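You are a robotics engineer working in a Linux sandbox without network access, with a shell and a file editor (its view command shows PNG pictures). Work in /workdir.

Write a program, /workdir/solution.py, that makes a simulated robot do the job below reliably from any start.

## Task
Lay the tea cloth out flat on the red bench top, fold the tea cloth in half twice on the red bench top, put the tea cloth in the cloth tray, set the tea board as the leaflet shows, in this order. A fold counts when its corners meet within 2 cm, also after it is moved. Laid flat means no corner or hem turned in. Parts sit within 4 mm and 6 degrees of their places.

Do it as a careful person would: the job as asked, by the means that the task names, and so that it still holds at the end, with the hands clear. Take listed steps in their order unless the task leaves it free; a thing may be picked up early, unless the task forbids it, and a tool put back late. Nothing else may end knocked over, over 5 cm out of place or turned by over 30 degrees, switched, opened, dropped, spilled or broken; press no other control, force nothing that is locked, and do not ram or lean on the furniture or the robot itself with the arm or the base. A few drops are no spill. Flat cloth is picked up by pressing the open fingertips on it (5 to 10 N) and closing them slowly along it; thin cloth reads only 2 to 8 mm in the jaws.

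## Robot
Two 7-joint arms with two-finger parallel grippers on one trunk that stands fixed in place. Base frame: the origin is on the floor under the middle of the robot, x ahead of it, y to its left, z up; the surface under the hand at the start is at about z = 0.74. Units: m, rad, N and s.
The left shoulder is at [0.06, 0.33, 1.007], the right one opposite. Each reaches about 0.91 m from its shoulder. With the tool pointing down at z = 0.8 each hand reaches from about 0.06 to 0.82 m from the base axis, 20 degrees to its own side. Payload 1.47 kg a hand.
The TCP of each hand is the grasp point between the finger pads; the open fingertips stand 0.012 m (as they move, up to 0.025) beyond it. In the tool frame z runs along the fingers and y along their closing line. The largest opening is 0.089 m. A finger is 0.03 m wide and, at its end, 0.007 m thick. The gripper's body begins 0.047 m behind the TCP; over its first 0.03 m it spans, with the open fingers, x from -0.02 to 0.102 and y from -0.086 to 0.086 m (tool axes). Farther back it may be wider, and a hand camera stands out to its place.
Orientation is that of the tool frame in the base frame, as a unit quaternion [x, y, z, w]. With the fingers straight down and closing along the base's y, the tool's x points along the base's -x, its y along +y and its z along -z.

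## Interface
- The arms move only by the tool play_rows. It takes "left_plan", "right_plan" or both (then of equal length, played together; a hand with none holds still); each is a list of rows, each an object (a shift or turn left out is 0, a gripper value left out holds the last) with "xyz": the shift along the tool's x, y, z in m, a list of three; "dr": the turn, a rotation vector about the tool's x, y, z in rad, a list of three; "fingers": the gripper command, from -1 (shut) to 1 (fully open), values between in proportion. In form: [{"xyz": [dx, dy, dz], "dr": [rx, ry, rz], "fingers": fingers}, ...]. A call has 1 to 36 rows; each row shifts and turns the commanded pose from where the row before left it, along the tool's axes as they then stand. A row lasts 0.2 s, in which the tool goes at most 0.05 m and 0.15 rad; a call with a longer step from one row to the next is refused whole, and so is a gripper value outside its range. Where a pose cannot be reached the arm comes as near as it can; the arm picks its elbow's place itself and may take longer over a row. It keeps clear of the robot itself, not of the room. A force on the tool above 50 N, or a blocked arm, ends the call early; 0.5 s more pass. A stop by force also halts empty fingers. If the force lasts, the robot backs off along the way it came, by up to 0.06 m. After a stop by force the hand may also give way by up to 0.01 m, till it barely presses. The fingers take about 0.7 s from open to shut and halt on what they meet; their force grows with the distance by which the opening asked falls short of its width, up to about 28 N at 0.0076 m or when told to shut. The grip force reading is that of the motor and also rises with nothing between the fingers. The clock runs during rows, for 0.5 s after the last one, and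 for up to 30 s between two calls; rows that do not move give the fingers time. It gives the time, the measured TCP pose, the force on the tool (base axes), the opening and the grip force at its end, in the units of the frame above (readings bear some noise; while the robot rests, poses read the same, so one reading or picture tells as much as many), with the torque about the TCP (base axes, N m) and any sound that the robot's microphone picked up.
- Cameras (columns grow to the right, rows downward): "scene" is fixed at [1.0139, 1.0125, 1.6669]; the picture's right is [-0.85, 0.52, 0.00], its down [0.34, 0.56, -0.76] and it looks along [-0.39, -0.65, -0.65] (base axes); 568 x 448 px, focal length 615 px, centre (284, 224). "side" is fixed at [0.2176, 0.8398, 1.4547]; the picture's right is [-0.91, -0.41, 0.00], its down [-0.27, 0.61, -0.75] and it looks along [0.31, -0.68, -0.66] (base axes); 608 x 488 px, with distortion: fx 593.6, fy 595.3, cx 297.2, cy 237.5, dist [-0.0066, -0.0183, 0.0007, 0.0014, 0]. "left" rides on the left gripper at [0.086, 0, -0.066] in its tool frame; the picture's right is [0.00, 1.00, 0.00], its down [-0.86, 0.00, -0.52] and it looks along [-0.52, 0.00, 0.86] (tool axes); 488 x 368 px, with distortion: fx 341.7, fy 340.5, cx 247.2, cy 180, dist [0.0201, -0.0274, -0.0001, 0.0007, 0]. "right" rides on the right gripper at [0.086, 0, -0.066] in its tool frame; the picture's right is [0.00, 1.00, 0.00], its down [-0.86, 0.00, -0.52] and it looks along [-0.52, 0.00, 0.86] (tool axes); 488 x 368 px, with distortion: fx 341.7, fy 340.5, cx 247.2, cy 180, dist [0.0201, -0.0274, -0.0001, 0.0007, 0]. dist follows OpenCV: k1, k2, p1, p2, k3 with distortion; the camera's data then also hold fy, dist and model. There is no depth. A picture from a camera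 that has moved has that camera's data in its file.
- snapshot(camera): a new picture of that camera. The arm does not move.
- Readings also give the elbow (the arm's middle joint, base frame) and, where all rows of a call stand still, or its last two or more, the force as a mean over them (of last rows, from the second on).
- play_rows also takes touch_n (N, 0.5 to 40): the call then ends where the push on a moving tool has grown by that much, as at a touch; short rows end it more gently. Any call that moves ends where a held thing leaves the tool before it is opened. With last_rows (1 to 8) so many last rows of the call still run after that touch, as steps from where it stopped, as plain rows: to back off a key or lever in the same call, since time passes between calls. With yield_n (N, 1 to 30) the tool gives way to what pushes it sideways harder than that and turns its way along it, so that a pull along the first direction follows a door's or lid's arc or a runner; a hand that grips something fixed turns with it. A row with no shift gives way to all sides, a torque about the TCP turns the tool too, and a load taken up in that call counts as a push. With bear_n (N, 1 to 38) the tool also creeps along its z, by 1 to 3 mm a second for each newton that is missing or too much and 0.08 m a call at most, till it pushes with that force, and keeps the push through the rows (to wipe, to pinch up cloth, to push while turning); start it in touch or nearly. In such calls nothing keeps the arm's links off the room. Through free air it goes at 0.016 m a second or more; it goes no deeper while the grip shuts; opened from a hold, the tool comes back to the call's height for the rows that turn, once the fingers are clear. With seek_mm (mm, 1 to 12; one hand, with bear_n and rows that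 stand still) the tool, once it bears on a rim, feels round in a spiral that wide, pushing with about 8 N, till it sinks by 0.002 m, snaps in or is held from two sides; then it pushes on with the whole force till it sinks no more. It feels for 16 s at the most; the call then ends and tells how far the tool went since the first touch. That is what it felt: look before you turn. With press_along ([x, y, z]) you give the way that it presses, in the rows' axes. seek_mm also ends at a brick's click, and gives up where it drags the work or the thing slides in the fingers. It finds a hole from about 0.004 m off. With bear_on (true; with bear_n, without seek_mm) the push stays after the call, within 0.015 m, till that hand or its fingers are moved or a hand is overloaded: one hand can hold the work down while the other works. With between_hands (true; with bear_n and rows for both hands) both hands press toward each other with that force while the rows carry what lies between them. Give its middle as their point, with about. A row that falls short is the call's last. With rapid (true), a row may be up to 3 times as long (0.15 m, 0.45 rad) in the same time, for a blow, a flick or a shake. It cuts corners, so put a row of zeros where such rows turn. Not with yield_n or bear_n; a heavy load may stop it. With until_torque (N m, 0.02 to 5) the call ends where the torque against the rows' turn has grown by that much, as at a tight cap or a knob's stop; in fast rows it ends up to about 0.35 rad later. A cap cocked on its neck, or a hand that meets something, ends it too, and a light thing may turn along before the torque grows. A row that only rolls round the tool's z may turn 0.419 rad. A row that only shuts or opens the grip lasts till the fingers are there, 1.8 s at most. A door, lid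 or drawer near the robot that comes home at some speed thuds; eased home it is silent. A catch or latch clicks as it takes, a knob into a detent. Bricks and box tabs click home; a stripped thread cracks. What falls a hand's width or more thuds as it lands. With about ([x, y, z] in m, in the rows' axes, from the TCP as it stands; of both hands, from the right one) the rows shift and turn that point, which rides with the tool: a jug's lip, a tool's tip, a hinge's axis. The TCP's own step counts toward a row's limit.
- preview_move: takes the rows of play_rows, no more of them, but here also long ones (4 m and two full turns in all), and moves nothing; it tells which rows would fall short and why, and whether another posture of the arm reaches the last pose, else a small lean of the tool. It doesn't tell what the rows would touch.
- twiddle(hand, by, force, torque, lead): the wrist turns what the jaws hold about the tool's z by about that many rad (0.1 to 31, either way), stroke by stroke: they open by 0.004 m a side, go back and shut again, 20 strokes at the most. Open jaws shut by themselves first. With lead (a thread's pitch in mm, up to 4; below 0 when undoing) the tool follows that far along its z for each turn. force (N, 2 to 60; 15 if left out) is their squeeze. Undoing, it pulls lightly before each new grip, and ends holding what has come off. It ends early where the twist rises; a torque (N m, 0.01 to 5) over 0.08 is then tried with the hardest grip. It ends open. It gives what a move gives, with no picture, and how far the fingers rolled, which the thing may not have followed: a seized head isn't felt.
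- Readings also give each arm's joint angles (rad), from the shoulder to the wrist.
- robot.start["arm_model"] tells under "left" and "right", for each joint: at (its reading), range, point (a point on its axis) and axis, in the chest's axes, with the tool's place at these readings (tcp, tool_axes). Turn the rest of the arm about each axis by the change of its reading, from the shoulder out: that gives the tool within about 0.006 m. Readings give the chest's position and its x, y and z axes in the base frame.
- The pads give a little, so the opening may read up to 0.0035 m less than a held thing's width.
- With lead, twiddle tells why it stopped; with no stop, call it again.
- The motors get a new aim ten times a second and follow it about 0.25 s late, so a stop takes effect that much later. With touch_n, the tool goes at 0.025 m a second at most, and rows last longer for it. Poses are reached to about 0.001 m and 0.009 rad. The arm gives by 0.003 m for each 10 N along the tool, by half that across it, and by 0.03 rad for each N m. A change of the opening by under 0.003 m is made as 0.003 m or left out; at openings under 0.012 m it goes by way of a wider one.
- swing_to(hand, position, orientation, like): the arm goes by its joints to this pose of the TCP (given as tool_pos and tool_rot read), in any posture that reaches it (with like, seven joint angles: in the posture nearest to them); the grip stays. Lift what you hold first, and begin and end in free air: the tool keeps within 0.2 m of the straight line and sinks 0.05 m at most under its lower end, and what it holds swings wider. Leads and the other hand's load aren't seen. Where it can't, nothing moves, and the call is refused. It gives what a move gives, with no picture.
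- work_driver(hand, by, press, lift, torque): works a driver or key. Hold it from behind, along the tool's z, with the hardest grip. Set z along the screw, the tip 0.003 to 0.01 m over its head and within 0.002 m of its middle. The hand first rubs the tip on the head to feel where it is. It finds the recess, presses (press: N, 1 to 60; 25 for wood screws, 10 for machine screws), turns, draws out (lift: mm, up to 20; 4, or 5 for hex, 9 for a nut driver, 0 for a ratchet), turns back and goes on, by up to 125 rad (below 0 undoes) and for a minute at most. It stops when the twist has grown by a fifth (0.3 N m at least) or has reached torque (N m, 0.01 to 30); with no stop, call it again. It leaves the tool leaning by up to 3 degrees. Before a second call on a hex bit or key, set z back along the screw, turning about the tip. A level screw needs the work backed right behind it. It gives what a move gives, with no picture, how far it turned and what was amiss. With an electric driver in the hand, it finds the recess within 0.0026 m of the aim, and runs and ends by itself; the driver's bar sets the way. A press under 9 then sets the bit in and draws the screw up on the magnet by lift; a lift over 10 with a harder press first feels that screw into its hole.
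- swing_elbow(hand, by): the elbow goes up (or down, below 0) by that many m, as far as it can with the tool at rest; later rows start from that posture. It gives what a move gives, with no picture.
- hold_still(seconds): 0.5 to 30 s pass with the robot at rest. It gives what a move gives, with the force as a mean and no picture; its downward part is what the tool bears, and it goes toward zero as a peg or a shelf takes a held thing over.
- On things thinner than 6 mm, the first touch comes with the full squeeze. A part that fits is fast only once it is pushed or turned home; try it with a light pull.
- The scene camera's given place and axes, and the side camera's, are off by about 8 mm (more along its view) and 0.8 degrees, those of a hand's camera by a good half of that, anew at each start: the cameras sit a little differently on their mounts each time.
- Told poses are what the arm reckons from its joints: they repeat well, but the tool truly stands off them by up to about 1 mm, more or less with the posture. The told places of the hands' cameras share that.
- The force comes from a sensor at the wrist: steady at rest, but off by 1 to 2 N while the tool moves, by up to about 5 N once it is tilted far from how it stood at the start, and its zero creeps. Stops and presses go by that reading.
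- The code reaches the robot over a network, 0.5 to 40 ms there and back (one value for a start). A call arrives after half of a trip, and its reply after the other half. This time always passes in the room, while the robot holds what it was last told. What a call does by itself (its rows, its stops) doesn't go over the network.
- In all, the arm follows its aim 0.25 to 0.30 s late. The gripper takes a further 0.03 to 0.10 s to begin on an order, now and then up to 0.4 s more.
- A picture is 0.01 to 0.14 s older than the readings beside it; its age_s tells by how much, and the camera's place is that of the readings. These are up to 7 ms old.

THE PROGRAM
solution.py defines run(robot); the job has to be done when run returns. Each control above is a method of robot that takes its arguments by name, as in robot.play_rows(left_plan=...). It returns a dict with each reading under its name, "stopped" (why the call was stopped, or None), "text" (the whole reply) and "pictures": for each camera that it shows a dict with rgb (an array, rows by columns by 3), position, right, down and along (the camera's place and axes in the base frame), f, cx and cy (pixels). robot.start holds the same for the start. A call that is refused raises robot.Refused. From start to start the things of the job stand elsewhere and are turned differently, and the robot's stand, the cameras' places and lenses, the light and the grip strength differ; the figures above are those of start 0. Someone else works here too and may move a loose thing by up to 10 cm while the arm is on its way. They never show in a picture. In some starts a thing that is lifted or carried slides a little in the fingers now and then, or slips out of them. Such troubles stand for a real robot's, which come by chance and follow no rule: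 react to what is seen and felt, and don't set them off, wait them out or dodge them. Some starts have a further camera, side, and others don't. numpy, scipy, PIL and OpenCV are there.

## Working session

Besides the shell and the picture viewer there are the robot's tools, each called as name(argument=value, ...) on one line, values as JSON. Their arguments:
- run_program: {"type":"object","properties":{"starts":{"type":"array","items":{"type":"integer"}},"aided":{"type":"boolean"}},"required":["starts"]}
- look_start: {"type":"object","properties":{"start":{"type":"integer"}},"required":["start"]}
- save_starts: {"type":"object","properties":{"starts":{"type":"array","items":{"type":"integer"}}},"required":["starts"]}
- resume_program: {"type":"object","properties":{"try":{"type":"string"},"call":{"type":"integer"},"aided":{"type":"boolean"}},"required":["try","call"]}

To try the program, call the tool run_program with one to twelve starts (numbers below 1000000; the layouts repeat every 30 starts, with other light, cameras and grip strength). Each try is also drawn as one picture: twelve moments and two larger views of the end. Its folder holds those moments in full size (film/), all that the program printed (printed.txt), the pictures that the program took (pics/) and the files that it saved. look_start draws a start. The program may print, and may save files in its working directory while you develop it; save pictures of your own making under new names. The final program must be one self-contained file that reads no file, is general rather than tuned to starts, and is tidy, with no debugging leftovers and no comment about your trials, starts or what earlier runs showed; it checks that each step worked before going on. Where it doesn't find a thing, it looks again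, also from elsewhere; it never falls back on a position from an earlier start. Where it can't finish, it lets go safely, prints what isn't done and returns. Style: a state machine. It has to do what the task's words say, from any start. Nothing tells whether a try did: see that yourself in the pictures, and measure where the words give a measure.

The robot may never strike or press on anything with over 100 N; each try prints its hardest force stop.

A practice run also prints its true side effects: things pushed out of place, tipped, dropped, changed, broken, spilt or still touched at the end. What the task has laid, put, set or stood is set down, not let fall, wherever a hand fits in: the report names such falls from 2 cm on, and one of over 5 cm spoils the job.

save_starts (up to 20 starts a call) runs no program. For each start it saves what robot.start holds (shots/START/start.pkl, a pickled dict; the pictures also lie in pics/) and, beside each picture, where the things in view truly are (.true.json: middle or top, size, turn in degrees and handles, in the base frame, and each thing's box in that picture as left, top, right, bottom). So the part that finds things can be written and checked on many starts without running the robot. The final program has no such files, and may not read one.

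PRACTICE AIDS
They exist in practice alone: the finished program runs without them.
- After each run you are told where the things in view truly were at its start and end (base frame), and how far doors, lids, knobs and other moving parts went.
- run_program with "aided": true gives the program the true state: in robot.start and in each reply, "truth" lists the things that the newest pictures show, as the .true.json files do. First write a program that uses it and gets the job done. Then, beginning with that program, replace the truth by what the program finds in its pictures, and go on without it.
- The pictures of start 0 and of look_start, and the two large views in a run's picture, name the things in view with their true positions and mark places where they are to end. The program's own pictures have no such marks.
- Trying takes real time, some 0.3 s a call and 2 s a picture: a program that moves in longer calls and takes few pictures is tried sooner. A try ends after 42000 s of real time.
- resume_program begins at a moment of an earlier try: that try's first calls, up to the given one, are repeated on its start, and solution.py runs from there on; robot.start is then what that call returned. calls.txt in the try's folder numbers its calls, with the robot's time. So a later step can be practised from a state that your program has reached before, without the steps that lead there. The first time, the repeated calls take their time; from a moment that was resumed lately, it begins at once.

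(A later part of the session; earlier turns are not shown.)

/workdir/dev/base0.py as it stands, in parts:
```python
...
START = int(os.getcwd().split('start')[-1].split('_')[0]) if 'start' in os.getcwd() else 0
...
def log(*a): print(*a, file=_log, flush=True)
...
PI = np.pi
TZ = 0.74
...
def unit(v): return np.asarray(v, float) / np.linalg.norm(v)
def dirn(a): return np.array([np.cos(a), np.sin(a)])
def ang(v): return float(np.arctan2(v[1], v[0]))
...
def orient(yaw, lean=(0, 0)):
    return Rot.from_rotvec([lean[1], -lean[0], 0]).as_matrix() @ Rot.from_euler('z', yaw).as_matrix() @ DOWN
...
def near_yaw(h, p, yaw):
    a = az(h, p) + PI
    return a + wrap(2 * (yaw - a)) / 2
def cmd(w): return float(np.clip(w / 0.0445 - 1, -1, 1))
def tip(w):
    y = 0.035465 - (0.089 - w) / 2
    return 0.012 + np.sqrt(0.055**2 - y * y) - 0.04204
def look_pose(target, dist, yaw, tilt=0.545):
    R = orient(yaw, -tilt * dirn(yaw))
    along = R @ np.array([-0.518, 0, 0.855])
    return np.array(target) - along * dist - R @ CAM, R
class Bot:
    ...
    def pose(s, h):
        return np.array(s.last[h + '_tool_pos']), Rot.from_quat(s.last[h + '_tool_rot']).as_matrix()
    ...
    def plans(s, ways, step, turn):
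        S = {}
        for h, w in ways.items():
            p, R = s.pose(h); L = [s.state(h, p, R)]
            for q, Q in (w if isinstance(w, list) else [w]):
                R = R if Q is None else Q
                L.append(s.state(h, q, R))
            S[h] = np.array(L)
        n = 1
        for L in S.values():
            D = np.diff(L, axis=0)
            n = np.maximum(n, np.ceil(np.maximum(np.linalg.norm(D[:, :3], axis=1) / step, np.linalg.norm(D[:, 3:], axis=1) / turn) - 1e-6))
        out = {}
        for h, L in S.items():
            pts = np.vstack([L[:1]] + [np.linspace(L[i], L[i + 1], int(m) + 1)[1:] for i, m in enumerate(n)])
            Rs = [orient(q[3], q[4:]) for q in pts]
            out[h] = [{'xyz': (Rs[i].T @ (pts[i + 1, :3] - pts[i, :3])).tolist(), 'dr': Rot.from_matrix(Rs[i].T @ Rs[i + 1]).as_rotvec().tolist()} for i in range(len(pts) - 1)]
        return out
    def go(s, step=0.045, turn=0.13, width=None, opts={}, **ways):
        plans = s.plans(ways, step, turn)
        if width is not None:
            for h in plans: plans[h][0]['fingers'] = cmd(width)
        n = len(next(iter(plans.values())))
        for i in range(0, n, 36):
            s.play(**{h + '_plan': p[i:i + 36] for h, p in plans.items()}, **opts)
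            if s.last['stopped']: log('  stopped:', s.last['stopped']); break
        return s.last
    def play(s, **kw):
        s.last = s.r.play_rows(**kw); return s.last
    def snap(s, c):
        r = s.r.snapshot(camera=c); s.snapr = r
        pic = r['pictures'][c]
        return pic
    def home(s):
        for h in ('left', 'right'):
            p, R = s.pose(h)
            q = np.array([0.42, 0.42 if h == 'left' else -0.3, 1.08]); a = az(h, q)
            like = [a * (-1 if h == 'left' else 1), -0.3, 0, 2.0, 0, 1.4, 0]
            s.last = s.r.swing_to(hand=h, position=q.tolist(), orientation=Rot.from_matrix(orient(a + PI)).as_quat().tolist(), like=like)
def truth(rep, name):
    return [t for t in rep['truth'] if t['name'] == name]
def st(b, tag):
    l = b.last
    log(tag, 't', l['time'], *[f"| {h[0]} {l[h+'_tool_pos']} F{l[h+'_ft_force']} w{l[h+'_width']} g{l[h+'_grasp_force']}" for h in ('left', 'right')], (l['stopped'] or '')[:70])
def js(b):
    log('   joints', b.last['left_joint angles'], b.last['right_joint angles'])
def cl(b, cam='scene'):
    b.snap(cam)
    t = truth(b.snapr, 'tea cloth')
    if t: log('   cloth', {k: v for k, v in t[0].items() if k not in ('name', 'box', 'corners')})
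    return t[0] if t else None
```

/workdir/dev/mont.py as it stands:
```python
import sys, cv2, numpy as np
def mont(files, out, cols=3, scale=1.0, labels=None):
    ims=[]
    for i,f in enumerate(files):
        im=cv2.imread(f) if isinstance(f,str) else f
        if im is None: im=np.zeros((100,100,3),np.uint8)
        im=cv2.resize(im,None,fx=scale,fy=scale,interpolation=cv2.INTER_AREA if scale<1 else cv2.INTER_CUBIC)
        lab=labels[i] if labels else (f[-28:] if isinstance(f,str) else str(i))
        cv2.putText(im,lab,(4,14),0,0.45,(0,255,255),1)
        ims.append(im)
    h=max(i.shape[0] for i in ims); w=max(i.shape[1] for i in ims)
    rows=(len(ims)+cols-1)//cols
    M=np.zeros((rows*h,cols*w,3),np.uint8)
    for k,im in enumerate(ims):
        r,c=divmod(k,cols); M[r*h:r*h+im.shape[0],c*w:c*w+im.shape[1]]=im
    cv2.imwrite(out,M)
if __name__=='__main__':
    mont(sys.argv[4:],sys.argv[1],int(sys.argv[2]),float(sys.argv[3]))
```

```bash
cd /workdir; cat $(ls -d runs/* | tail -1)/log.txt | cut -c1-900; python3 dev/mont.py view/a.png 6 0.6 $(for d in $(ls -d runs/* | tail -2); do ls $d/pics/*.png | grep -v /000_[lr] | grep -v side; done)
```

```text
home t 7.1 | l [0.42, 0.4204, 1.0799] F[-0.1, -0.3, -0.5] w0.0888 g0.0 | r [0.4198, -0.2999, 1.0794] F[-0.5, 0.4, 0.0] w0.0888 g0.0 
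   joints [-0.23, -0.365, -0.012, 2.08, -0.003, 1.424, 0.005] [0.108, -0.396, -0.019, 2.107, -0.01, 1.431, 0.007]
{'stopped': None, 'text': 'every row is in reach', 'every row is in reach': ''}
{'stopped': None, 'text': 'right hand would fall short: row 3 (row 3: the arm is stretched; short by 0.02 m and 0.0 rad; no clear posture reaches the last pose from here; it does with the tool turned by [0.0, -0.262, 0.0] rad about the base axes)', 'right hand would fall short': 'row 3 (row 3: the arm is stretched; short by 0.02 m and 0.0 rad; no clear posture reaches the last pose from here; it does with the tool turned by [0.0, -0.262, 0.0] rad about the base axes)'}
shot t 10.0 | l [0.4807, 0.5999, 1.1185] F[0.0, -1.6, -0.5] w0.0888 g0.1 | r [0.4816, -0.0318, 1.1208] F[-0.2, 0.0, 0.4] w0.0888 g0.0 
   joints [-0.22, -0.279, -0.417, 2.047, 0.257, 0.927, -0.761] [0.162, -0.225, 0.525, 1.986, -0.286, 0.939, 0.826]
shot t 13.1 | l [0.4814, 0.2692, 1.1194] F[-0.1, -0.9, -0.6] w0.0888 g0.1 | r [0.4804, -0.3575, 1.1193] F[-0.2, 0.2, 0.0] w0.0888 g0.0 
   joints [-0.173, -0.609, 0.276, 2.342, 0.141, 0.845, 0.033] [0.119, -0.607, -0.157, 2.354, -0.099, 0.848, 0.007]
shot t 18.3 | l [0.4471, 0.7289, 0.9237] F[0.0, 0.3, -0.6] w0.0888 g0.0 | r [0.5469, -0.0373, 0.9734] F[0.0, 0.2, -0.1] w0.0888 g0.1 
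   joints [-0.721, 0.328, 0.031, 1.763, -0.346, 1.086, 1.773] [0.246, 0.358, 0.489, 1.621, -0.487, 1.257, 1.805]
shot t 21.6 | l [0.4223, 0.6991, 0.9492] F[-0.4, -0.6, -0.7] w0.0888 g0.1 | r [0.5018, -0.0436, 0.9983] F[0.1, -0.1, 0.0] w0.0888 g0.0 
   joints [-0.805, -0.094, 0.009, 2.436, 0.005, 0.255, -0.009] [0.11, -0.164, 0.463, 2.33, 0.155, 0.417, -0.112]
shot t 25.0 | l [0.4527, 0.725, 0.925] F[0.0, -0.6, -0.3] w0.0888 g0.1 | r [0.5279, -0.0075, 0.9719] F[0.1, 0.3, -0.3] w0.0888 g0.2 
   joints [-0.965, 0.332, 0.077, 1.758, 0.309, 1.082, -1.749] [0.063, 0.361, 0.51, 1.641, 0.138, 1.171, -1.585]
shot t 29.3 | l [0.5633, 0.4052, 0.9089] F[-0.3, -1.3, -0.8] w0.0888 g0.0 | r [0.4119, -0.4507, 1.0394] F[0.2, 0.2, 0.1] w0.0888 g0.2 
   joints [-0.539, -0.031, 0.424, 2.485, 0.436, 0.152, -0.52] [-0.476, -0.749, 0.042, 2.649, 0.36, 0.773, -0.637]
```

View /workdir/view/a.png

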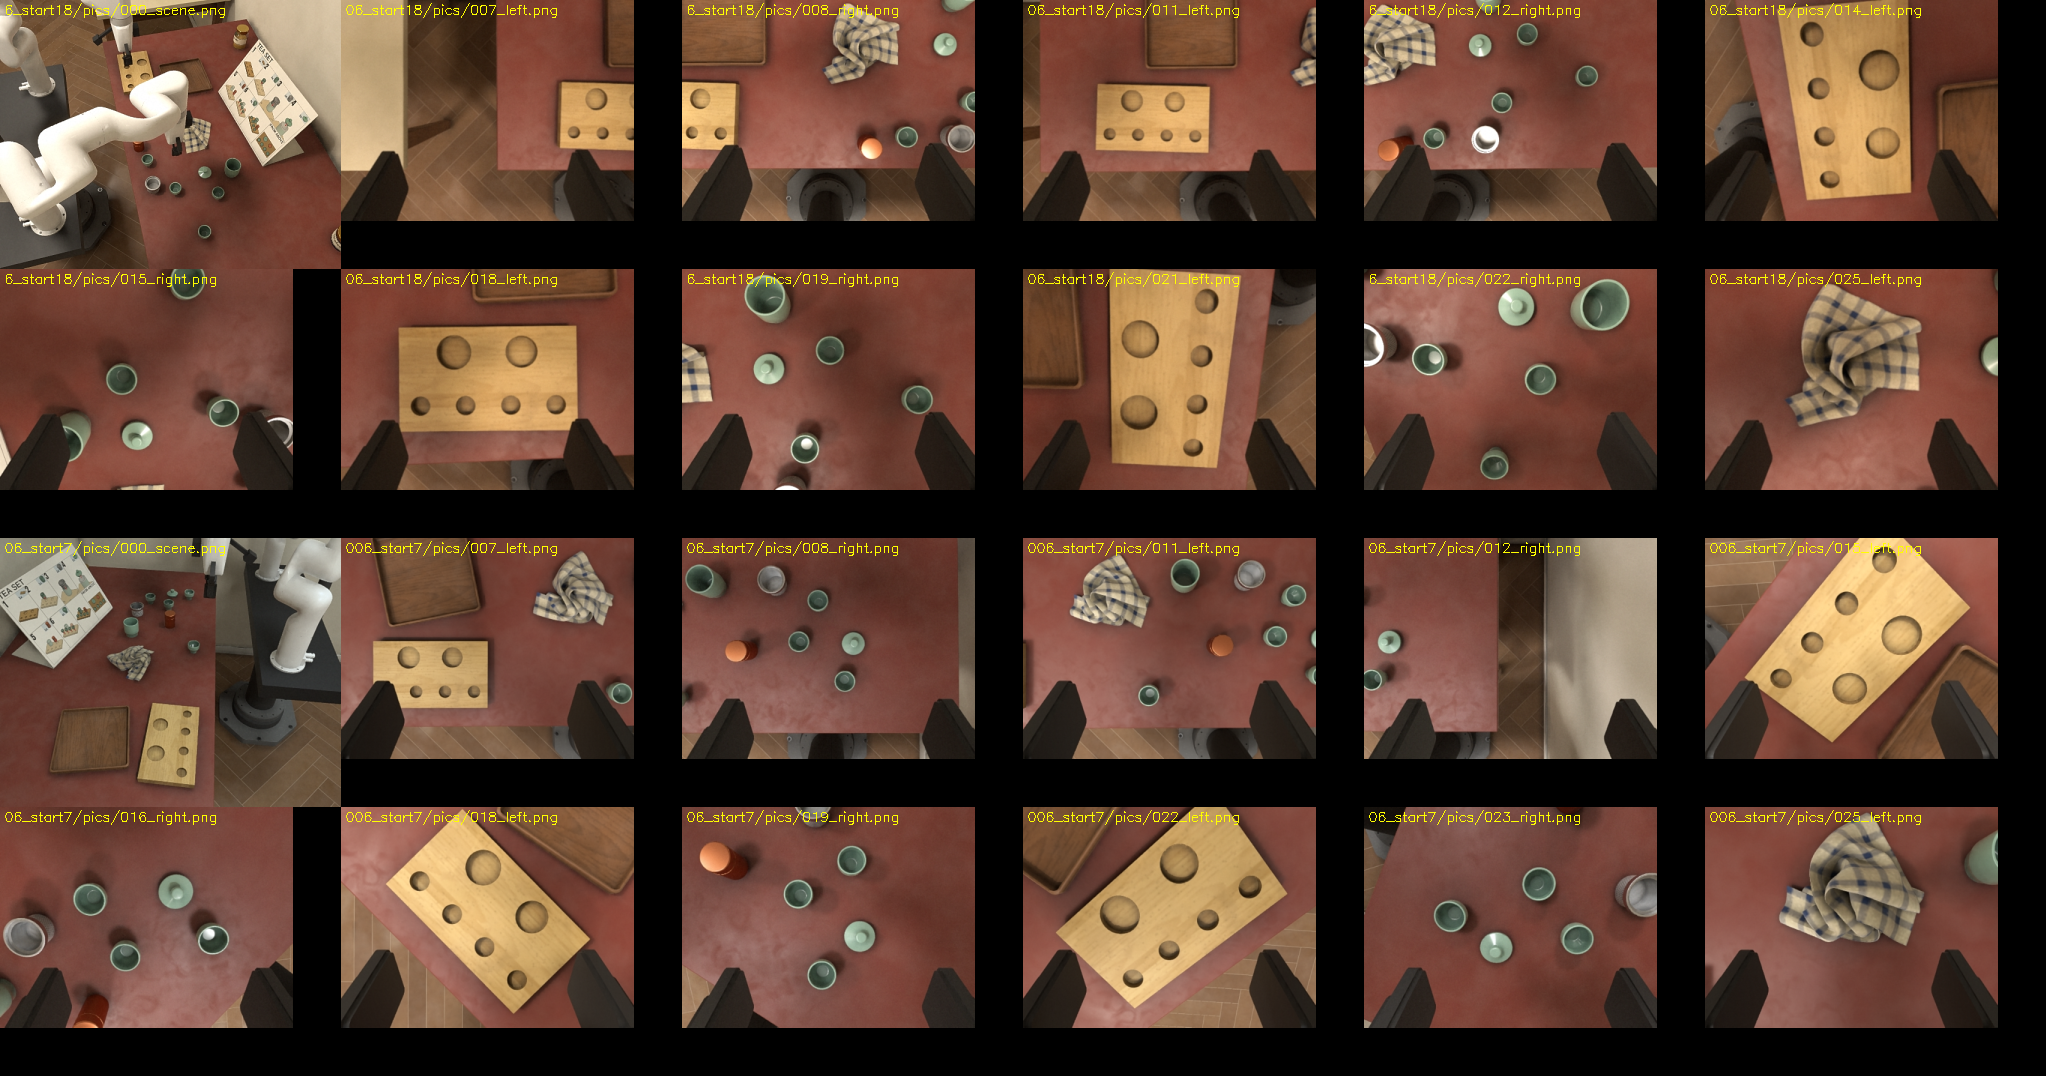

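```bash
cd /workdir; cat >> dev/base0.py <<'E'
def pinch(b, hs, w, force=7, n=6):
    for h in hs:
        b.play(**{h + '_plan': [{'xyz': [0, 0, 0.004]}] * 10}, touch_n=3)
    st(b, 'touch')
    b.play(**{h + '_plan': [{}] * 2 + [{'fingers': cmd(w * (1 - (i + 1) / n))} for i in range(n)] for h in hs}, bear_n=force)
    st(b, 'pinch')
def grip(b, hs, w, n=4):
    b.play(**{h + '_plan': [{'fingers': cmd(w)}] + [{}] * (n - 1) for h in hs})
E
cat > dev/e4.py <<'E'
def run(robot):
    b = Bot(robot); V = START // 30
    t = truth(robot.start, 'tea cloth')[0]
    C = np.array(t['own_corners']); c = np.array(t['centre'])
    b.home()
    w = 0.03
    def at(h, k, inward):
        d = unit(inward)
        if V == 0: p, yaw = C[k, :2] + d * 0.02, ang(d) + PI / 2
        elif V == 1: p, yaw = C[k, :2] + d * 0.028, ang(d)
        else: p, yaw = C[k, :2] + d * 0.012, ang(d) + PI / 2
        return p, orient(near_yaw(h, p, yaw))
    p3, R3 = at('left', 3, [-1, -0.15]); p2, R2 = at('right', 2, [0.7, 0.7])
    b.go(left=[([*p3, 0.86], R3), ([*p3, TZ + tip(w) + 0.012], R3)], width=w); st(b, 'above'); js(b)
    b.snap('left')
    pinch(b, ['left'], w)
    b.snap('left')
    b.go(left=[([*p3, 0.80], None), ([0.68, 0.03, 0.85], orient(PI))], step=0.02); st(b, 'up')
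    C = np.array(cl(b, 'left')['own_corners']); p2, R2 = at('right', 2, [0.7, 0.7])
    b.go(right=[([*p2, 0.88], R2), ([*p2, TZ + tip(w) + 0.012], R2)], width=w); st(b, 'above'); js(b)
    b.snap('right')
    pinch(b, ['right'], w)
    b.snap('right')
    y = -0.07
    b.go(right=[([*p2, 0.82], None), ([0.66, y - 0.1, 1.08], orient(PI))], left=[([0.68, 0.03, 0.85], None), ([0.66, y + 0.1, 1.08], orient(PI))], step=0.025); st(b, 'up'); js(b)
    cl(b)
    for d in (0.12, 0.13, 0.135):
        b.go(right=([0.66, y - d, 1.08], None), left=([0.66, y + d, 1.08], None), step=0.01); st(b, 'spread %g' % d)
    cl(b); b.snap('side')
    path = [(0.72, 1.07), (0.66, 1.0), (0.47, 0.80), (0.45, 0.77)]
    b.go(right=[([x, y - d, z], None) for x, z in path], left=[([x, y + d, z], None) for x, z in path], step=0.025); st(b, 'laid')
    cl(b)
    grip(b, ['left', 'right'], 0.03)
    b.go(right=([0.45, y - d, 0.85], None), left=([0.45, y + d, 0.85], None), step=0.02)
    b.go(right=look_pose([0.6, y, TZ], 0.45, PI, 0.4), left=([0.45, 0.3, 1.0], None), width=0.089); cl(b, 'right')
E
cat dev/base0.py dev/e4.py > solution.py
cat > dev/show.sh <<'E'
#!/bin/bash
# usage: show.sh runprefix cols scale [grep]
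cd /workdir
python3 dev/mont.py view/a.png $2 $3 $(for d in $(ls -dv runs/$1*); do ls $d/pics/*.png | grep -v /000_ | grep -E "${4:-.}"; done)
E
chmod +x dev/show.sh
```

```text
(no output)
```

run_program(starts=[18,48,78], aided=true)

```text
start 18: the program ran to its end; ended at 47 s after 27 calls; force stops 0; side effects: none; picture: runs/007_start18/film.png
truly, at the start (base frame, m): tea cloth middle [0.653, -0.095, 0.758], its own corners [[0.606, -0.007, 0.745], [0.605, -0.104, 0.741], [0.617, -0.183, 0.741], [0.734, -0.077, 0.741]], 24% lying open; red bench top top [0.775, -0.12, 0.74], turned -90.0 degrees; tray top [0.72, 0.224, 0.745], turned -90.0 degrees; tea board middle [0.502, 0.312, 0.751], turned -92.0 degrees; brewing pot middle [0.762, -0.308, 0.771], turned -55.0 degrees; leaf caddy middle [0.434, -0.11, 0.772], turned -61.0 degrees; tasting cup middle [0.676, -0.392, 0.759], turned -34.0 degrees; tasting cup middle [0.453, -0.191, 0.759], turned -135.0 degrees; tasting cup middle [0.584, -0.52, 0.759], turned -33.0 degrees; tasting cup middle [0.528, -0.336, 0.759], turned 133.0 degrees; tea strainer middle [0.451, -0.302, 0.762], turned -5.0 degrees; pot lid middle [0.66, -0.287, 0.755], turned 129.0 degrees; cloth tray middle [0.72, 0.224, 0.749], turned -90.0 degrees
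truly, at the end (base frame, m): tea cloth middle [0.649, -0.104, 0.756], its own corners [[0.611, -0.014, 0.745], [0.599, -0.112, 0.741], [0.61, -0.192, 0.741], [0.734, -0.076, 0.741]], 27% lying open; red bench top top [0.775, -0.12, 0.74], turned -90.0 degrees; tray top [0.72, 0.224, 0.745], turned -90.0 degrees; tea board middle [0.502, 0.312, 0.751], turned -92.0 degrees; brewing pot middle [0.762, -0.308, 0.771], turned -55.0 degrees; leaf caddy middle [0.434, -0.11, 0.772], turned -61.0 degrees; tasting cup middle [0.676, -0.392, 0.759], turned -34.0 degrees; tasting cup middle [0.453, -0.191, 0.759], turned -135.0 degrees; tasting cup middle [0.584, -0.52, 0.759], turned -33.0 degrees; tasting cup middle [0.528, -0.336, 0.759], turned 133.0 degrees; tea strainer middle [0.451, -0.302, 0.762], turned -5.0 degrees; pot lid middle [0.66, -0.287, 0.755], turned 129.0 degrees; cloth tray middle [0.72, 0.224, 0.749], turned -90.0 degrees; leaflet middle [0.964, -0.096, 0.873], turned -84.0 degrees

start 48: the program ran to its end; ended at 39 s after 27 calls; force stops 0; side effects: none; picture: runs/007_start48/film.png
truly, at the start (base frame, m): tea cloth middle [0.653, -0.095, 0.758], its own corners [[0.606, -0.007, 0.745], [0.605, -0.104, 0.741], [0.617, -0.183, 0.741], [0.734, -0.077, 0.741]], 24% lying open; red bench top top [0.775, -0.12, 0.74], turned -90.0 degrees; tray top [0.72, 0.224, 0.745], turned -90.0 degrees; tea board middle [0.502, 0.312, 0.751], turned -92.0 degrees; brewing pot middle [0.762, -0.308, 0.771], turned -55.0 degrees; leaf caddy middle [0.434, -0.11, 0.772], turned -61.0 degrees; tasting cup middle [0.676, -0.392, 0.759], turned -34.0 degrees; tasting cup middle [0.453, -0.191, 0.759], turned -135.0 degrees; tasting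 cup middle [0.584, -0.52, 0.759], turned -33.0 degrees; tasting cup middle [0.528, -0.336, 0.759], turned 133.0 degrees; tea strainer middle [0.451, -0.302, 0.762], turned -5.0 degrees; pot lid middle [0.66, -0.287, 0.755], turned 129.0 degrees; cloth tray middle [0.72, 0.224, 0.749], turned -90.0 degrees
truly, at the end (base frame, m): tea cloth middle [0.686, -0.183, 0.763], its own corners [[0.671, -0.088, 0.746], [0.723, -0.21, 0.741], [0.624, -0.185, 0.751], [0.681, -0.214, 0.741]], 21% lying open; red bench top top [0.775, -0.12, 0.74], turned -90.0 degrees; tray top [0.72, 0.224, 0.745], turned -90.0 degrees; tea board middle [0.502, 0.312, 0.751], turned -92.0 degrees; brewing pot middle [0.762, -0.308, 0.771], turned -55.0 degrees; leaf caddy middle [0.434, -0.11, 0.772], turned -61.0 degrees; tasting cup middle [0.676, -0.392, 0.759], turned -34.0 degrees; tasting cup middle [0.453, -0.191, 0.759], turned -135.0 degrees; tasting cup middle [0.584, -0.52, 0.759], turned -33.0 degrees; tasting cup middle [0.528, -0.336, 0.759], turned 133.0 degrees; tea strainer middle [0.451, -0.302, 0.762], turned -5.0 degrees; pot lid middle [0.66, -0.287, 0.755], turned 129.0 degrees; cloth tray middle [0.72, 0.224, 0.749], turned -90.0 degrees; leaflet middle [0.964, -0.096, 0.873], turned -84.0 degrees

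start 78: the program ran to its end; ended at 41 s after 27 calls; force stops 0; side effects: none; picture: runs/007_start78/film.png
truly, at the start (base frame, m): tea cloth middle [0.653, -0.095, 0.758], its own corners [[0.606, -0.007, 0.745], [0.605, -0.104, 0.741], [0.617, -0.183, 0.741], [0.734, -0.077, 0.741]], 24% lying open; red bench top top [0.775, -0.12, 0.74], turned -90.0 degrees; tray top [0.72, 0.224, 0.745], turned -90.0 degrees; tea board middle [0.502, 0.312, 0.751], turned -92.0 degrees; brewing pot middle [0.762, -0.308, 0.771], turned -55.0 degrees; leaf caddy middle [0.434, -0.11, 0.772], turned -61.0 degrees; tasting cup middle [0.676, -0.392, 0.759], turned -34.0 degrees; tasting cup middle [0.453, -0.191, 0.759], turned -135.0 degrees; tasting cup middle [0.584, -0.52, 0.759], turned -33.0 degrees; tasting cup middle [0.528, -0.336, 0.759], turned 133.0 degrees; tea strainer middle [0.451, -0.302, 0.762], turned -5.0 degrees; pot lid middle [0.66, -0.287, 0.755], turned 129.0 degrees; cloth tray middle [0.72, 0.224, 0.749], turned -90.0 degrees
truly, at the end (base frame, m): tea cloth middle [0.653, -0.097, 0.757], its own corners [[0.606, -0.007, 0.745], [0.605, -0.104, 0.741], [0.611, -0.184, 0.741], [0.734, -0.077, 0.741]], 26% lying open; red bench top top [0.775, -0.12, 0.74], turned -90.0 degrees; tray top [0.72, 0.224, 0.745], turned -90.0 degrees; tea board middle [0.502, 0.312, 0.751], turned -92.0 degrees; brewing pot middle [0.762, -0.308, 0.771], turned -55.0 degrees; leaf caddy middle [0.434, -0.11, 0.772], turned -61.0 degrees; tasting cup middle [0.676, -0.392, 0.759], turned -34.0 degrees; tasting cup middle [0.453, -0.191, 0.759], turned -135.0 degrees; tasting cup middle [0.584, -0.52, 0.759], turned -33.0 degrees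; tasting cup middle [0.528, -0.336, 0.759], turned 133.0 degrees; tea strainer middle [0.451, -0.302, 0.762], turned -5.0 degrees; pot lid middle [0.66, -0.287, 0.755], turned 129.0 degrees; cloth tray middle [0.72, 0.224, 0.749], turned -90.0 degrees; leaflet middle [0.964, -0.096, 0.873], turned -84.0 degrees
```

```bash
cd /workdir; for d in runs/007*; do echo $d; grep -v joints $d/log.txt | cut -c1-230; done; dev/show.sh 007 7 0.5 'left|right|scene'
```

```text
runs/007_start18
above t 11.3 | l [0.6795, -0.0225, 0.8847] F[-0.2, -0.1, 0.3] w0.0303 g0.0 | r [0.42, -0.3001, 1.0801] F[-0.1, -0.2, -0.3] w0.0888 g0.0 
touch t 13.9 | l [0.6793, -0.0228, 0.8446] F[0.0, -0.2, 0.4] w0.0303 g0.0 | r [0.4201, -0.2999, 1.08] F[0.1, 0.0, -0.3] w0.0888 g0.0 
pinch t 17.0 | l [0.6797, -0.0221, 0.8079] F[0.0, 0.3, -0.2] w0.0 g21.0 | r [0.4201, -0.2999, 1.08] F[0.1, -0.2, -0.2] w0.0888 g0.1 
up t 18.6 | l [0.6856, -0.0325, 0.8065] F[0.3, -0.3, -0.3] w0.0 g21.4 | r [0.42, -0.2999, 1.08] F[-0.1, 0.1, 0.0] w0.0888 g0.0 
   cloth {'centre': [0.653, -0.095, 0.758], 'top_z': 0.803, 'own_corners': [[0.606, -0.007, 0.745], [0.605, -0.104, 0.741], [0.617, -0.183, 0.741], [0.734, -0.077, 0.741]], 'lies_open': 0.24}
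above t 21.3 | l [0.6856, -0.0329, 0.8066] F[-0.4, 0.2, 0.1] w0.0 g21.3 | r [0.6303, -0.1682, 0.7758] F[0.3, 0.4, 0.3] w0.03 g0.1 
touch t 22.8 | l [0.6856, -0.0328, 0.8066] F[-0.1, 0.2, 0.3] w0.0 g21.2 | r [0.6301, -0.1682, 0.7672] F[0.3, 0.4, 1.3] w0.03 g0.2 stopped in row 5 (right hand): the force on the tool changed by as muc
pinch t 30.3 | l [0.6855, -0.0328, 0.8067] F[-0.2, 0.2, -0.2] w0.0 g21.1 | r [0.6314, -0.1667, 0.7664] F[-0.5, 1.5, 7.1] w0.0 g6.4 
up t 33.4 | l [0.6651, 0.03, 1.0103] F[-0.1, 0.1, -0.2] w0.0 g21.3 | r [0.6504, -0.1713, 1.0042] F[0.0, 0.2, -0.2] w0.0 g6.6 
   cloth {'centre': [0.649, -0.104, 0.756], 'top_z': 0.799, 'own_corners': [[0.611, -0.014, 0.745], [0.599, -0.112, 0.741], [0.61, -0.192, 0.741], [0.734, -0.076, 0.741]], 'lies_open': 0.27}
spread 0.12 t 34.5 | l [0.6632, 0.0338, 1.0179] F[0.1, 0.4, -0.2] w0.0 g21.5 | r [0.6537, -0.1756, 1.0236] F[-0.1, 0.2, 0.2] w0.0 g6.7 
spread 0.13 t 35.6 | l [0.6604, 0.0416, 1.0358] F[0.0, -0.2, 0.1] w0.0 g21.3 | r [0.6562, -0.186, 1.0467] F[0.2, 0.2, 0.0] w0.0 g6.1 
spread 0.135 t 36.9 | l [0.6588, 0.0498, 1.0487] F[0.1, 0.0, 0.1] w0.0 g21.0 | r [0.6574, -0.1954, 1.0638] F[0.2, 0.2, -0.1] w0.0 g6.8 
   cloth {'centre': [0.649, -0.104, 0.756], 'top_z': 0.799, 'own_corners': [[0.611, -0.014, 0.745], [0.599, -0.112, 0.741], [0.61, -0.192, 0.741], [0.734, -0.076, 0.741]], 'lies_open': 0.27}
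laid t 37.7 | l [0.659, 0.051, 1.0492] F[-0.3, 0.1, 0.3] w0.0 g21.0 | r [0.6785, -0.1987, 1.0676] F[-0.2, 0.5, 0.5] w0.0 g6.7 
   cloth {'centre': [0.649, -0.104, 0.756], 'top_z': 0.799, 'own_corners': [[0.611, -0.014, 0.745], [0.599, -0.112, 0.741], [0.61, -0.192, 0.741], [0.734, -0.076, 0.741]], 'lies_open': 0.27}
   cloth {'centre': [0.649, -0.104, 0.756], 'top_z': 0.799, 'own_corners': [[0.611, -0.014, 0.745], [0.599, -0.112, 0.741], [0.61, -0.192, 0.741], [0.734, -0.076, 0.741]], 'lies_open': 0.27}
runs/007_start48
above t 10.5 | l [0.677, -0.0279, 0.8809] F[0.4, 0.4, -0.2] w0.0301 g0.1 | r [0.42, -0.3001, 1.0799] F[0.4, 0.1, 0.0] w0.0888 g0.0 
touch t 13.1 | l [0.6783, -0.0274, 0.8421] F[0.2, 0.2, 0.2] w0.0301 g0.1 | r [0.4199, -0.3, 1.0799] F[0.2, 0.4, 0.1] w0.0888 g0.1 
pinch t 16.0 | l [0.6783, -0.0274, 0.8065] F[-0.2, -0.2, 0.0] w0.0 g20.7 | r [0.4199, -0.3, 1.0799] F[0.2, 0.1, 0.0] w0.0888 g0.1 
up t 17.1 | l [0.6831, -0.0405, 0.8044] F[0.2, 0.3, 0.2] w0.0 g21.6 | r [0.42, -0.2999, 1.0799] F[0.2, 0.0, -0.3] w0.0888 g0.1 
   cloth {'centre': [0.654, -0.094, 0.757], 'top_z': 0.801, 'own_corners': [[0.606, -0.007, 0.746], [0.605, -0.104, 0.741], [0.616, -0.182, 0.741], [0.735, -0.077, 0.741]], 'lies_open': 0.25}
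above t 20.1 | l [0.6854, -0.0384, 0.8033] F[-1.0, 6.0, 0.0] w0.0 g21.2 | r [0.6385, -0.1671, 0.7772] F[1.2, -6.0, 2.2] w0.0301 g0.1 
touch t 21.2 | l [0.6855, -0.0386, 0.8036] F[-0.7, 0.5, 0.2] w0.0 g21.3 | r [0.6387, -0.1664, 0.7741] F[0.7, -0.3, -0.1] w0.0301 g0.1 stopped in row 3 (right hand): the force on the tool changed by as muc
pinch t 24.1 | l [0.6851, -0.0382, 0.8031] F[0.1, 0.2, -0.1] w0.0 g21.0 | r [0.6404, -0.1654, 0.766] F[0.5, 0.3, 6.3] w0.0024 g28.2 
up t 27.2 | l [0.6653, 0.0303, 1.009] F[0.1, 0.0, -0.4] w0.0 g21.1 | r [0.6539, -0.1683, 1.0038] F[0.2, -0.2, -0.1] w0.0024 g27.7 
   cloth {'centre': [0.685, -0.144, 0.837], 'top_z': 0.995, 'own_corners': [[0.631, -0.027, 0.744], [0.693, -0.177, 0.752], [0.626, -0.173, 0.979], [0.679, -0.177, 0.753]], 'lies_open': 0.15}
spread 0.12 t 28.2 | l [0.6639, 0.0335, 1.0179] F[0.3, 0.1, 0.0] w0.0 g21.2 | r [0.6558, -0.1741, 1.0232] F[0.3, -0.2, 0.1] w0.0024 g27.7 
spread 0.13 t 29.1 | l [0.6617, 0.0385, 1.0272] F[0.1, 0.0, 0.1] w0.0 g21.1 | r [0.6572, -0.1807, 1.0399] F[0.3, 0.1, -0.3] w0.0024 g28.1 
spread 0.135 t 30.1 | l [0.6599, 0.0437, 1.036] F[0.2, -0.2, -0.1] w0.0 g21.5 | r [0.658, -0.1893, 1.0522] F[0.2, -0.2, -0.4] w0.0024 g27.9 
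   cloth {'centre': [0.689, -0.172, 0.875], 'top_z': 1.044, 'own_corners': [[0.655, -0.063, 0.746], [0.701, -0.21, 0.802], [0.63, -0.194, 1.027], [0.668, -0.22, 0.805]], 'lies_open': 0.15}
laid t 31.1 | l [0.6612, 0.0441, 1.0356] F[0.2, 0.1, 0.0] w0.0 g21.6 | r [0.6787, -0.1939, 1.0586] F[0.0, 0.1, -0.5] w0.0024 g27.8 
   cloth {'centre': [0.716, -0.181, 0.881], 'top_z': 1.05, 'own_corners': [[0.668, -0.09, 0.745], [0.735, -0.213, 0.81], [0.651, -0.199, 1.034], [0.707, -0.221, 0.809]], 'lies_open': 0.15}
   cloth {'centre': [0.686, -0.183, 0.763], 'top_z': 0.817, 'own_corners': [[0.671, -0.088, 0.746], [0.723, -0.21, 0.741], [0.624, -0.185, 0.751], [0.681, -0.214, 0.741]], 'lies_open': 0.21}
runs/007_start78
above t 10.7 | l [0.6816, -0.017, 0.8859] F[-0.1, 0.3, 0.0] w0.0299 g0.0 | r [0.4202, -0.2999, 1.08] F[-0.1, 0.0, -0.2] w0.0889 g0.0 
touch t 13.3 | l [0.6817, -0.0168, 0.8463] F[0.1, 0.0, 0.1] w0.0299 g0.1 | r [0.4202, -0.2998, 1.08] F[0.0, -0.2, -0.3] w0.0889 g0.1 
pinch t 16.5 | l [0.6814, -0.0169, 0.8093] F[0.1, -0.1, 0.0] w0.0 g20.6 | r [0.4202, -0.2998, 1.0799] F[0.0, -0.1, -0.2] w0.0889 g0.0 
up t 17.5 | l [0.688, -0.0279, 0.8073] F[0.2, 0.1, -0.3] w0.0 g20.8 | r [0.4203, -0.2998, 1.0799] F[0.0, 0.0, -0.1] w0.0889 g0.2 
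   cloth {'centre': [0.653, -0.095, 0.758], 'top_z': 0.803, 'own_corners': [[0.606, -0.007, 0.745], [0.605, -0.104, 0.741], [0.617, -0.183, 0.741], [0.734, -0.077, 0.741]], 'lies_open': 0.24}
above t 20.1 | l [0.6879, -0.0271, 0.8079] F[0.0, 0.0, -0.1] w0.0 g20.7 | r [0.6265, -0.1752, 0.7773] F[0.1, -0.1, 0.2] w0.0299 g0.0 
touch t 21.7 | l [0.688, -0.027, 0.8079] F[0.1, -0.2, -0.3] w0.0 g21.1 | r [0.6269, -0.1751, 0.767] F[0.2, 0.1, 0.9] w0.0299 g0.1 stopped in row 5 (right hand): the force on the tool changed by as muc
pinch t 25.1 | l [0.6879, -0.027, 0.808] F[0.0, 0.0, -0.1] w0.0 g20.7 | r [0.6284, -0.1741, 0.7657] F[0.4, 0.0, 7.1] w0.0 g21.8 
up t 28.1 | l [0.6654, 0.0302, 1.0074] F[0.0, 0.1, -0.3] w0.0 g21.4 | r [0.649, -0.1724, 1.0052] F[-0.1, 0.1, -0.2] w0.0 g21.1 
   cloth {'centre': [0.653, -0.097, 0.757], 'top_z': 0.797, 'own_corners': [[0.606, -0.007, 0.745], [0.605, -0.104, 0.741], [0.611, -0.184, 0.741], [0.734, -0.077, 0.741]], 'lies_open': 0.26}
spread 0.12 t 29.1 | l [0.6636, 0.0337, 1.0163] F[0.2, 0.3, -0.1] w0.0 g21.2 | r [0.6516, -0.1771, 1.0219] F[0.1, 0.0, -0.2] w0.0 g21.0 
spread 0.13 t 30.2 | l [0.6619, 0.0383, 1.0245] F[0.3, -0.1, -0.3] w0.0 g20.2 | r [0.6539, -0.1832, 1.039] F[0.0, 0.0, -0.3] w0.0 g21.0 
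spread 0.135 t 31.4 | l [0.6599, 0.0467, 1.0396] F[0.0, 0.0, -0.3] w0.0 g21.1 | r [0.6568, -0.1927, 1.057] F[0.1, -0.1, -0.3] w0.0 g21.3 
   cloth {'centre': [0.653, -0.097, 0.757], 'top_z': 0.797, 'own_corners': [[0.606, -0.007, 0.745], [0.605, -0.104, 0.741], [0.611, -0.184, 0.741], [0.734, -0.077, 0.741]], 'lies_open': 0.26}
laid t 32.4 | l [0.6603, 0.0473, 1.0396] F[0.2, -0.1, -0.3] w0.0 g21.0 | r [0.6784, -0.1972, 1.0617] F[0.0, 0.0, -0.3] w0.0 g21.0 
   cloth {'centre': [0.653, -0.097, 0.757], 'top_z': 0.797, 'own_corners': [[0.606, -0.007, 0.745], [0.605, -0.104, 0.741], [0.611, -0.184, 0.741], [0.734, -0.077, 0.741]], 'lies_open': 0.26}
   cloth {'centre': [0.653, -0.097, 0.757], 'top_z': 0.797, 'own_corners': [[0.606, -0.007, 0.745], [0.605, -0.104, 0.741], [0.611, -0.184, 0.741], [0.734, -0.077, 0.741]], 'lies_open': 0.26}
```

View /workdir/view/a.png

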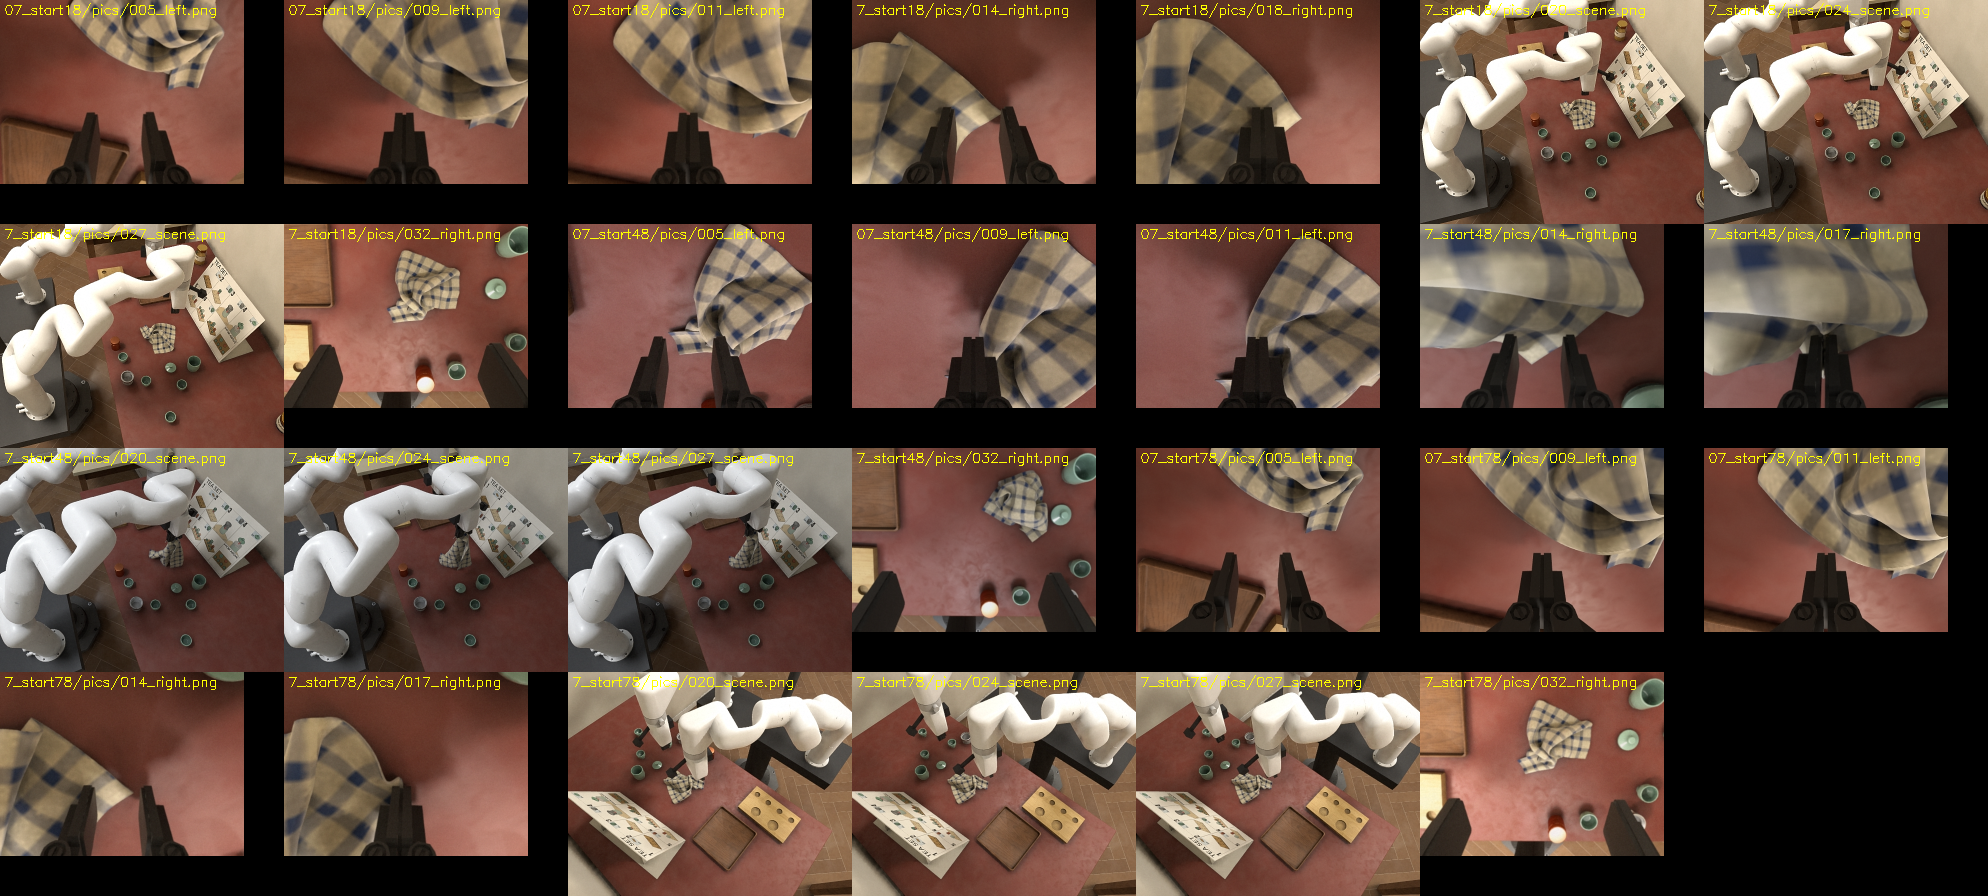

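```bash
cd /workdir
python3 - <<'E'
import re
s=open('/workdir/dev/base0.py').read()
s=s.replace("""        return s.last
    def play""","""        for h, w in ways.items():
            e = np.linalg.norm(s.pose(h)[0] - (w[-1] if isinstance(w, list) else w)[0])
            if e > 0.008 and not opts: log('  SHORT', h, e)
        return s.last
    def play""")
s=s.replace("""*[f"| {h[0]} {l[h+'_tool_pos']} F{l[h+'_ft_force']} w{l[h+'_width']} g{l[h+'_grasp_force']}" for h in ('left', 'right')], (l['stopped'] or '')[:70])""","""*[f"| {h[0]} {l[h+'_tool_pos']} F{l[h+'_ft_force']} w{l[h+'_width']} g{l[h+'_grasp_force']}".replace(', ', ' ').replace('0.', '.') for h in hs], (l['stopped'] or '')[:20])""").replace("def st(b, tag):","def st(b, tag, hs=('left', 'right')):")
s=s.replace("st(b, 'touch')","pass").replace("st(b, 'pinch')","st(b, 'pinch', hs)")
s=s.replace("log('   cloth', {k: v for k, v in t[0].items() if k not in ('name', 'box', 'corners')})","log('   cloth', str({k: v for k, v in t[0].items() if k not in ('name', 'box', 'corners', 'centre')}).replace(', ', ' ').replace('0.', '.'))")
open('/workdir/dev/base0.py','w').write(s)
E
cat > dev/e4.py <<'E'
def run(robot):
    b = Bot(robot); V = START // 30
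    t = truth(robot.start, 'tea cloth')[0]
    C = np.array(t['own_corners']); c = np.array(t['centre'])
    b.home()
    b.go(left=([0.45, 0.22, 0.95], orient(PI)), right=([0.45, -0.12, 1.0], orient(PI / 2, 0.9 * dirn(PI / 2)))); b.snap('right'); log(b.pose('left'))
    b.go(left=([0.45, 0.22, 0.95], orient(1.5 * PI))); b.snap('right'); log(b.pose('left'))
    b.go(left=look_pose(c, 0.3, PI, 0.3), right=([0.42, -0.3, 1.0], orient(PI))); b.snap('left')
    w = 0.03
    def at(h, k, inward):
        d = unit(inward)
        p, yaw = C[k, :2] + d * 0.028, ang(d)
        return p, orient(near_yaw(h, p, yaw))
    p3, R3 = at('left', 3, [-1, -0.15])
    b.go(left=[([*p3, 0.86], R3), ([*p3, TZ + tip(w) + 0.012], R3)], width=w)
    b.snap('left')
    pinch(b, ['left'], w)
    b.snap('left')
    b.go(left=[([*p3, 0.80], None), ([0.62, c[1] + 0.14, 0.83], orient(PI))], step=0.02); st(b, 'up')
    C = np.array(cl(b, 'left')['own_corners']); p2, R2 = at('right', 2, [0.7, 0.7])
    b.go(right=[([*p2, 0.88], R2), ([*p2, TZ + tip(w) + 0.012], R2)], width=w)
    b.snap('right')
    pinch(b, ['right'], w)
    b.snap('right')
    y = 0.05
    b.go(right=[([*p2, 0.82], None), ([0.6, y - 0.11, 1.08], orient(PI))], left=[(b.pose('left')[0], None), ([0.6, y + 0.11, 1.08], orient(PI))], step=0.025); st(b, 'up')
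    for d in (0.12, 0.13, 0.135):
        b.go(right=([0.6, y - d, 1.08], None), left=([0.6, y + d, 1.08], None), step=0.01); st(b, 'spread %g' % d)
    cl(b); b.snap('side')
    path = [(0.66, 1.06), (0.62, 1.0), (0.44, 0.80), (0.41, 0.77)]
    b.go(right=[([x, y - d, z], None) for x, z in path], left=[([x, y + d, z], None) for x, z in path], step=0.025); st(b, 'laid')
    cl(b)
    grip(b, ['left', 'right'], 0.03)
    b.go(right=([0.41, y - d, 0.85], None), left=([0.41, y + d, 0.85], None), step=0.02)
    b.go(right=look_pose([0.55, y, TZ], 0.45, PI, 0.4), left=([0.45, 0.4, 1.0], None), width=0.089); cl(b, 'right')
E
cat dev/base0.py dev/e4.py > solution.py
```

```text
(no output)
```

run_program(starts=[14], aided=true)

```text
start 14: the program ran to its end; ended at 59 s after 32 calls; force stops 0; side effects: none; picture: runs/008_start14/film.png
truly, at the start (base frame, m): tea cloth middle [0.569, 0.057, 0.759], its own corners [[0.524, 0.139, 0.746], [0.523, 0.045, 0.741], [0.541, -0.043, 0.741], [0.64, 0.071, 0.742]], 22% lying open; red bench top top [0.675, 0.08, 0.74], turned -90.0 degrees; tray top [0.577, 0.357, 0.745], turned -85.0 degrees; tea board middle [0.371, 0.356, 0.751], turned -89.0 degrees; brewing pot middle [0.425, -0.395, 0.771], turned 86.0 degrees; leaf caddy middle [0.507, -0.144, 0.772], turned 62.0 degrees; tasting cup middle [0.363, -0.001, 0.759], turned 176.0 degrees; tasting cup middle [0.504, -0.27, 0.759], turned -63.0 degrees; tasting cup middle [0.403, -0.206, 0.759], turned -165.0 degrees; tasting cup middle [0.58, -0.346, 0.759], turned -46.0 degrees; tea strainer middle [0.677, -0.164, 0.762], turned 114.0 degrees; pot lid middle [0.378, -0.302, 0.755], turned 66.0 degrees; cloth tray middle [0.577, 0.357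, 0.749], turned -85.0 degrees
truly, at the end (base frame, m): tea cloth middle [0.501, 0.194, 0.758], its own corners [[0.502, 0.212, 0.741], [0.627, 0.174, 0.742], [0.569, 0.136, 0.757], [0.47, 0.245, 0.766]], 26% lying open; red bench top top [0.675, 0.08, 0.74], turned -90.0 degrees; tray top [0.577, 0.357, 0.745], turned -85.0 degrees; tea board middle [0.371, 0.356, 0.751], turned -89.0 degrees; brewing pot middle [0.425, -0.395, 0.771], turned 86.0 degrees; leaf caddy middle [0.463, -0.215, 0.772], turned 60.0 degrees; tasting cup middle [0.363, -0.001, 0.759], turned 176.0 degrees; tasting cup middle [0.504, -0.27, 0.759], turned -63.0 degrees; tasting cup middle [0.403, -0.206, 0.759], turned -165.0 degrees; tasting cup middle [0.58, -0.346, 0.759], turned -46.0 degrees; tea strainer middle [0.677, -0.164, 0.762], turned 114.0 degrees; pot lid middle [0.378, -0.302, 0.755], turned 66.0 degrees; cloth tray middle [0.577, 0.357, 0.749], turned -85.0 degrees; leaflet middle [0.883, -0.037, 0.873], turned -102.0 degrees
```

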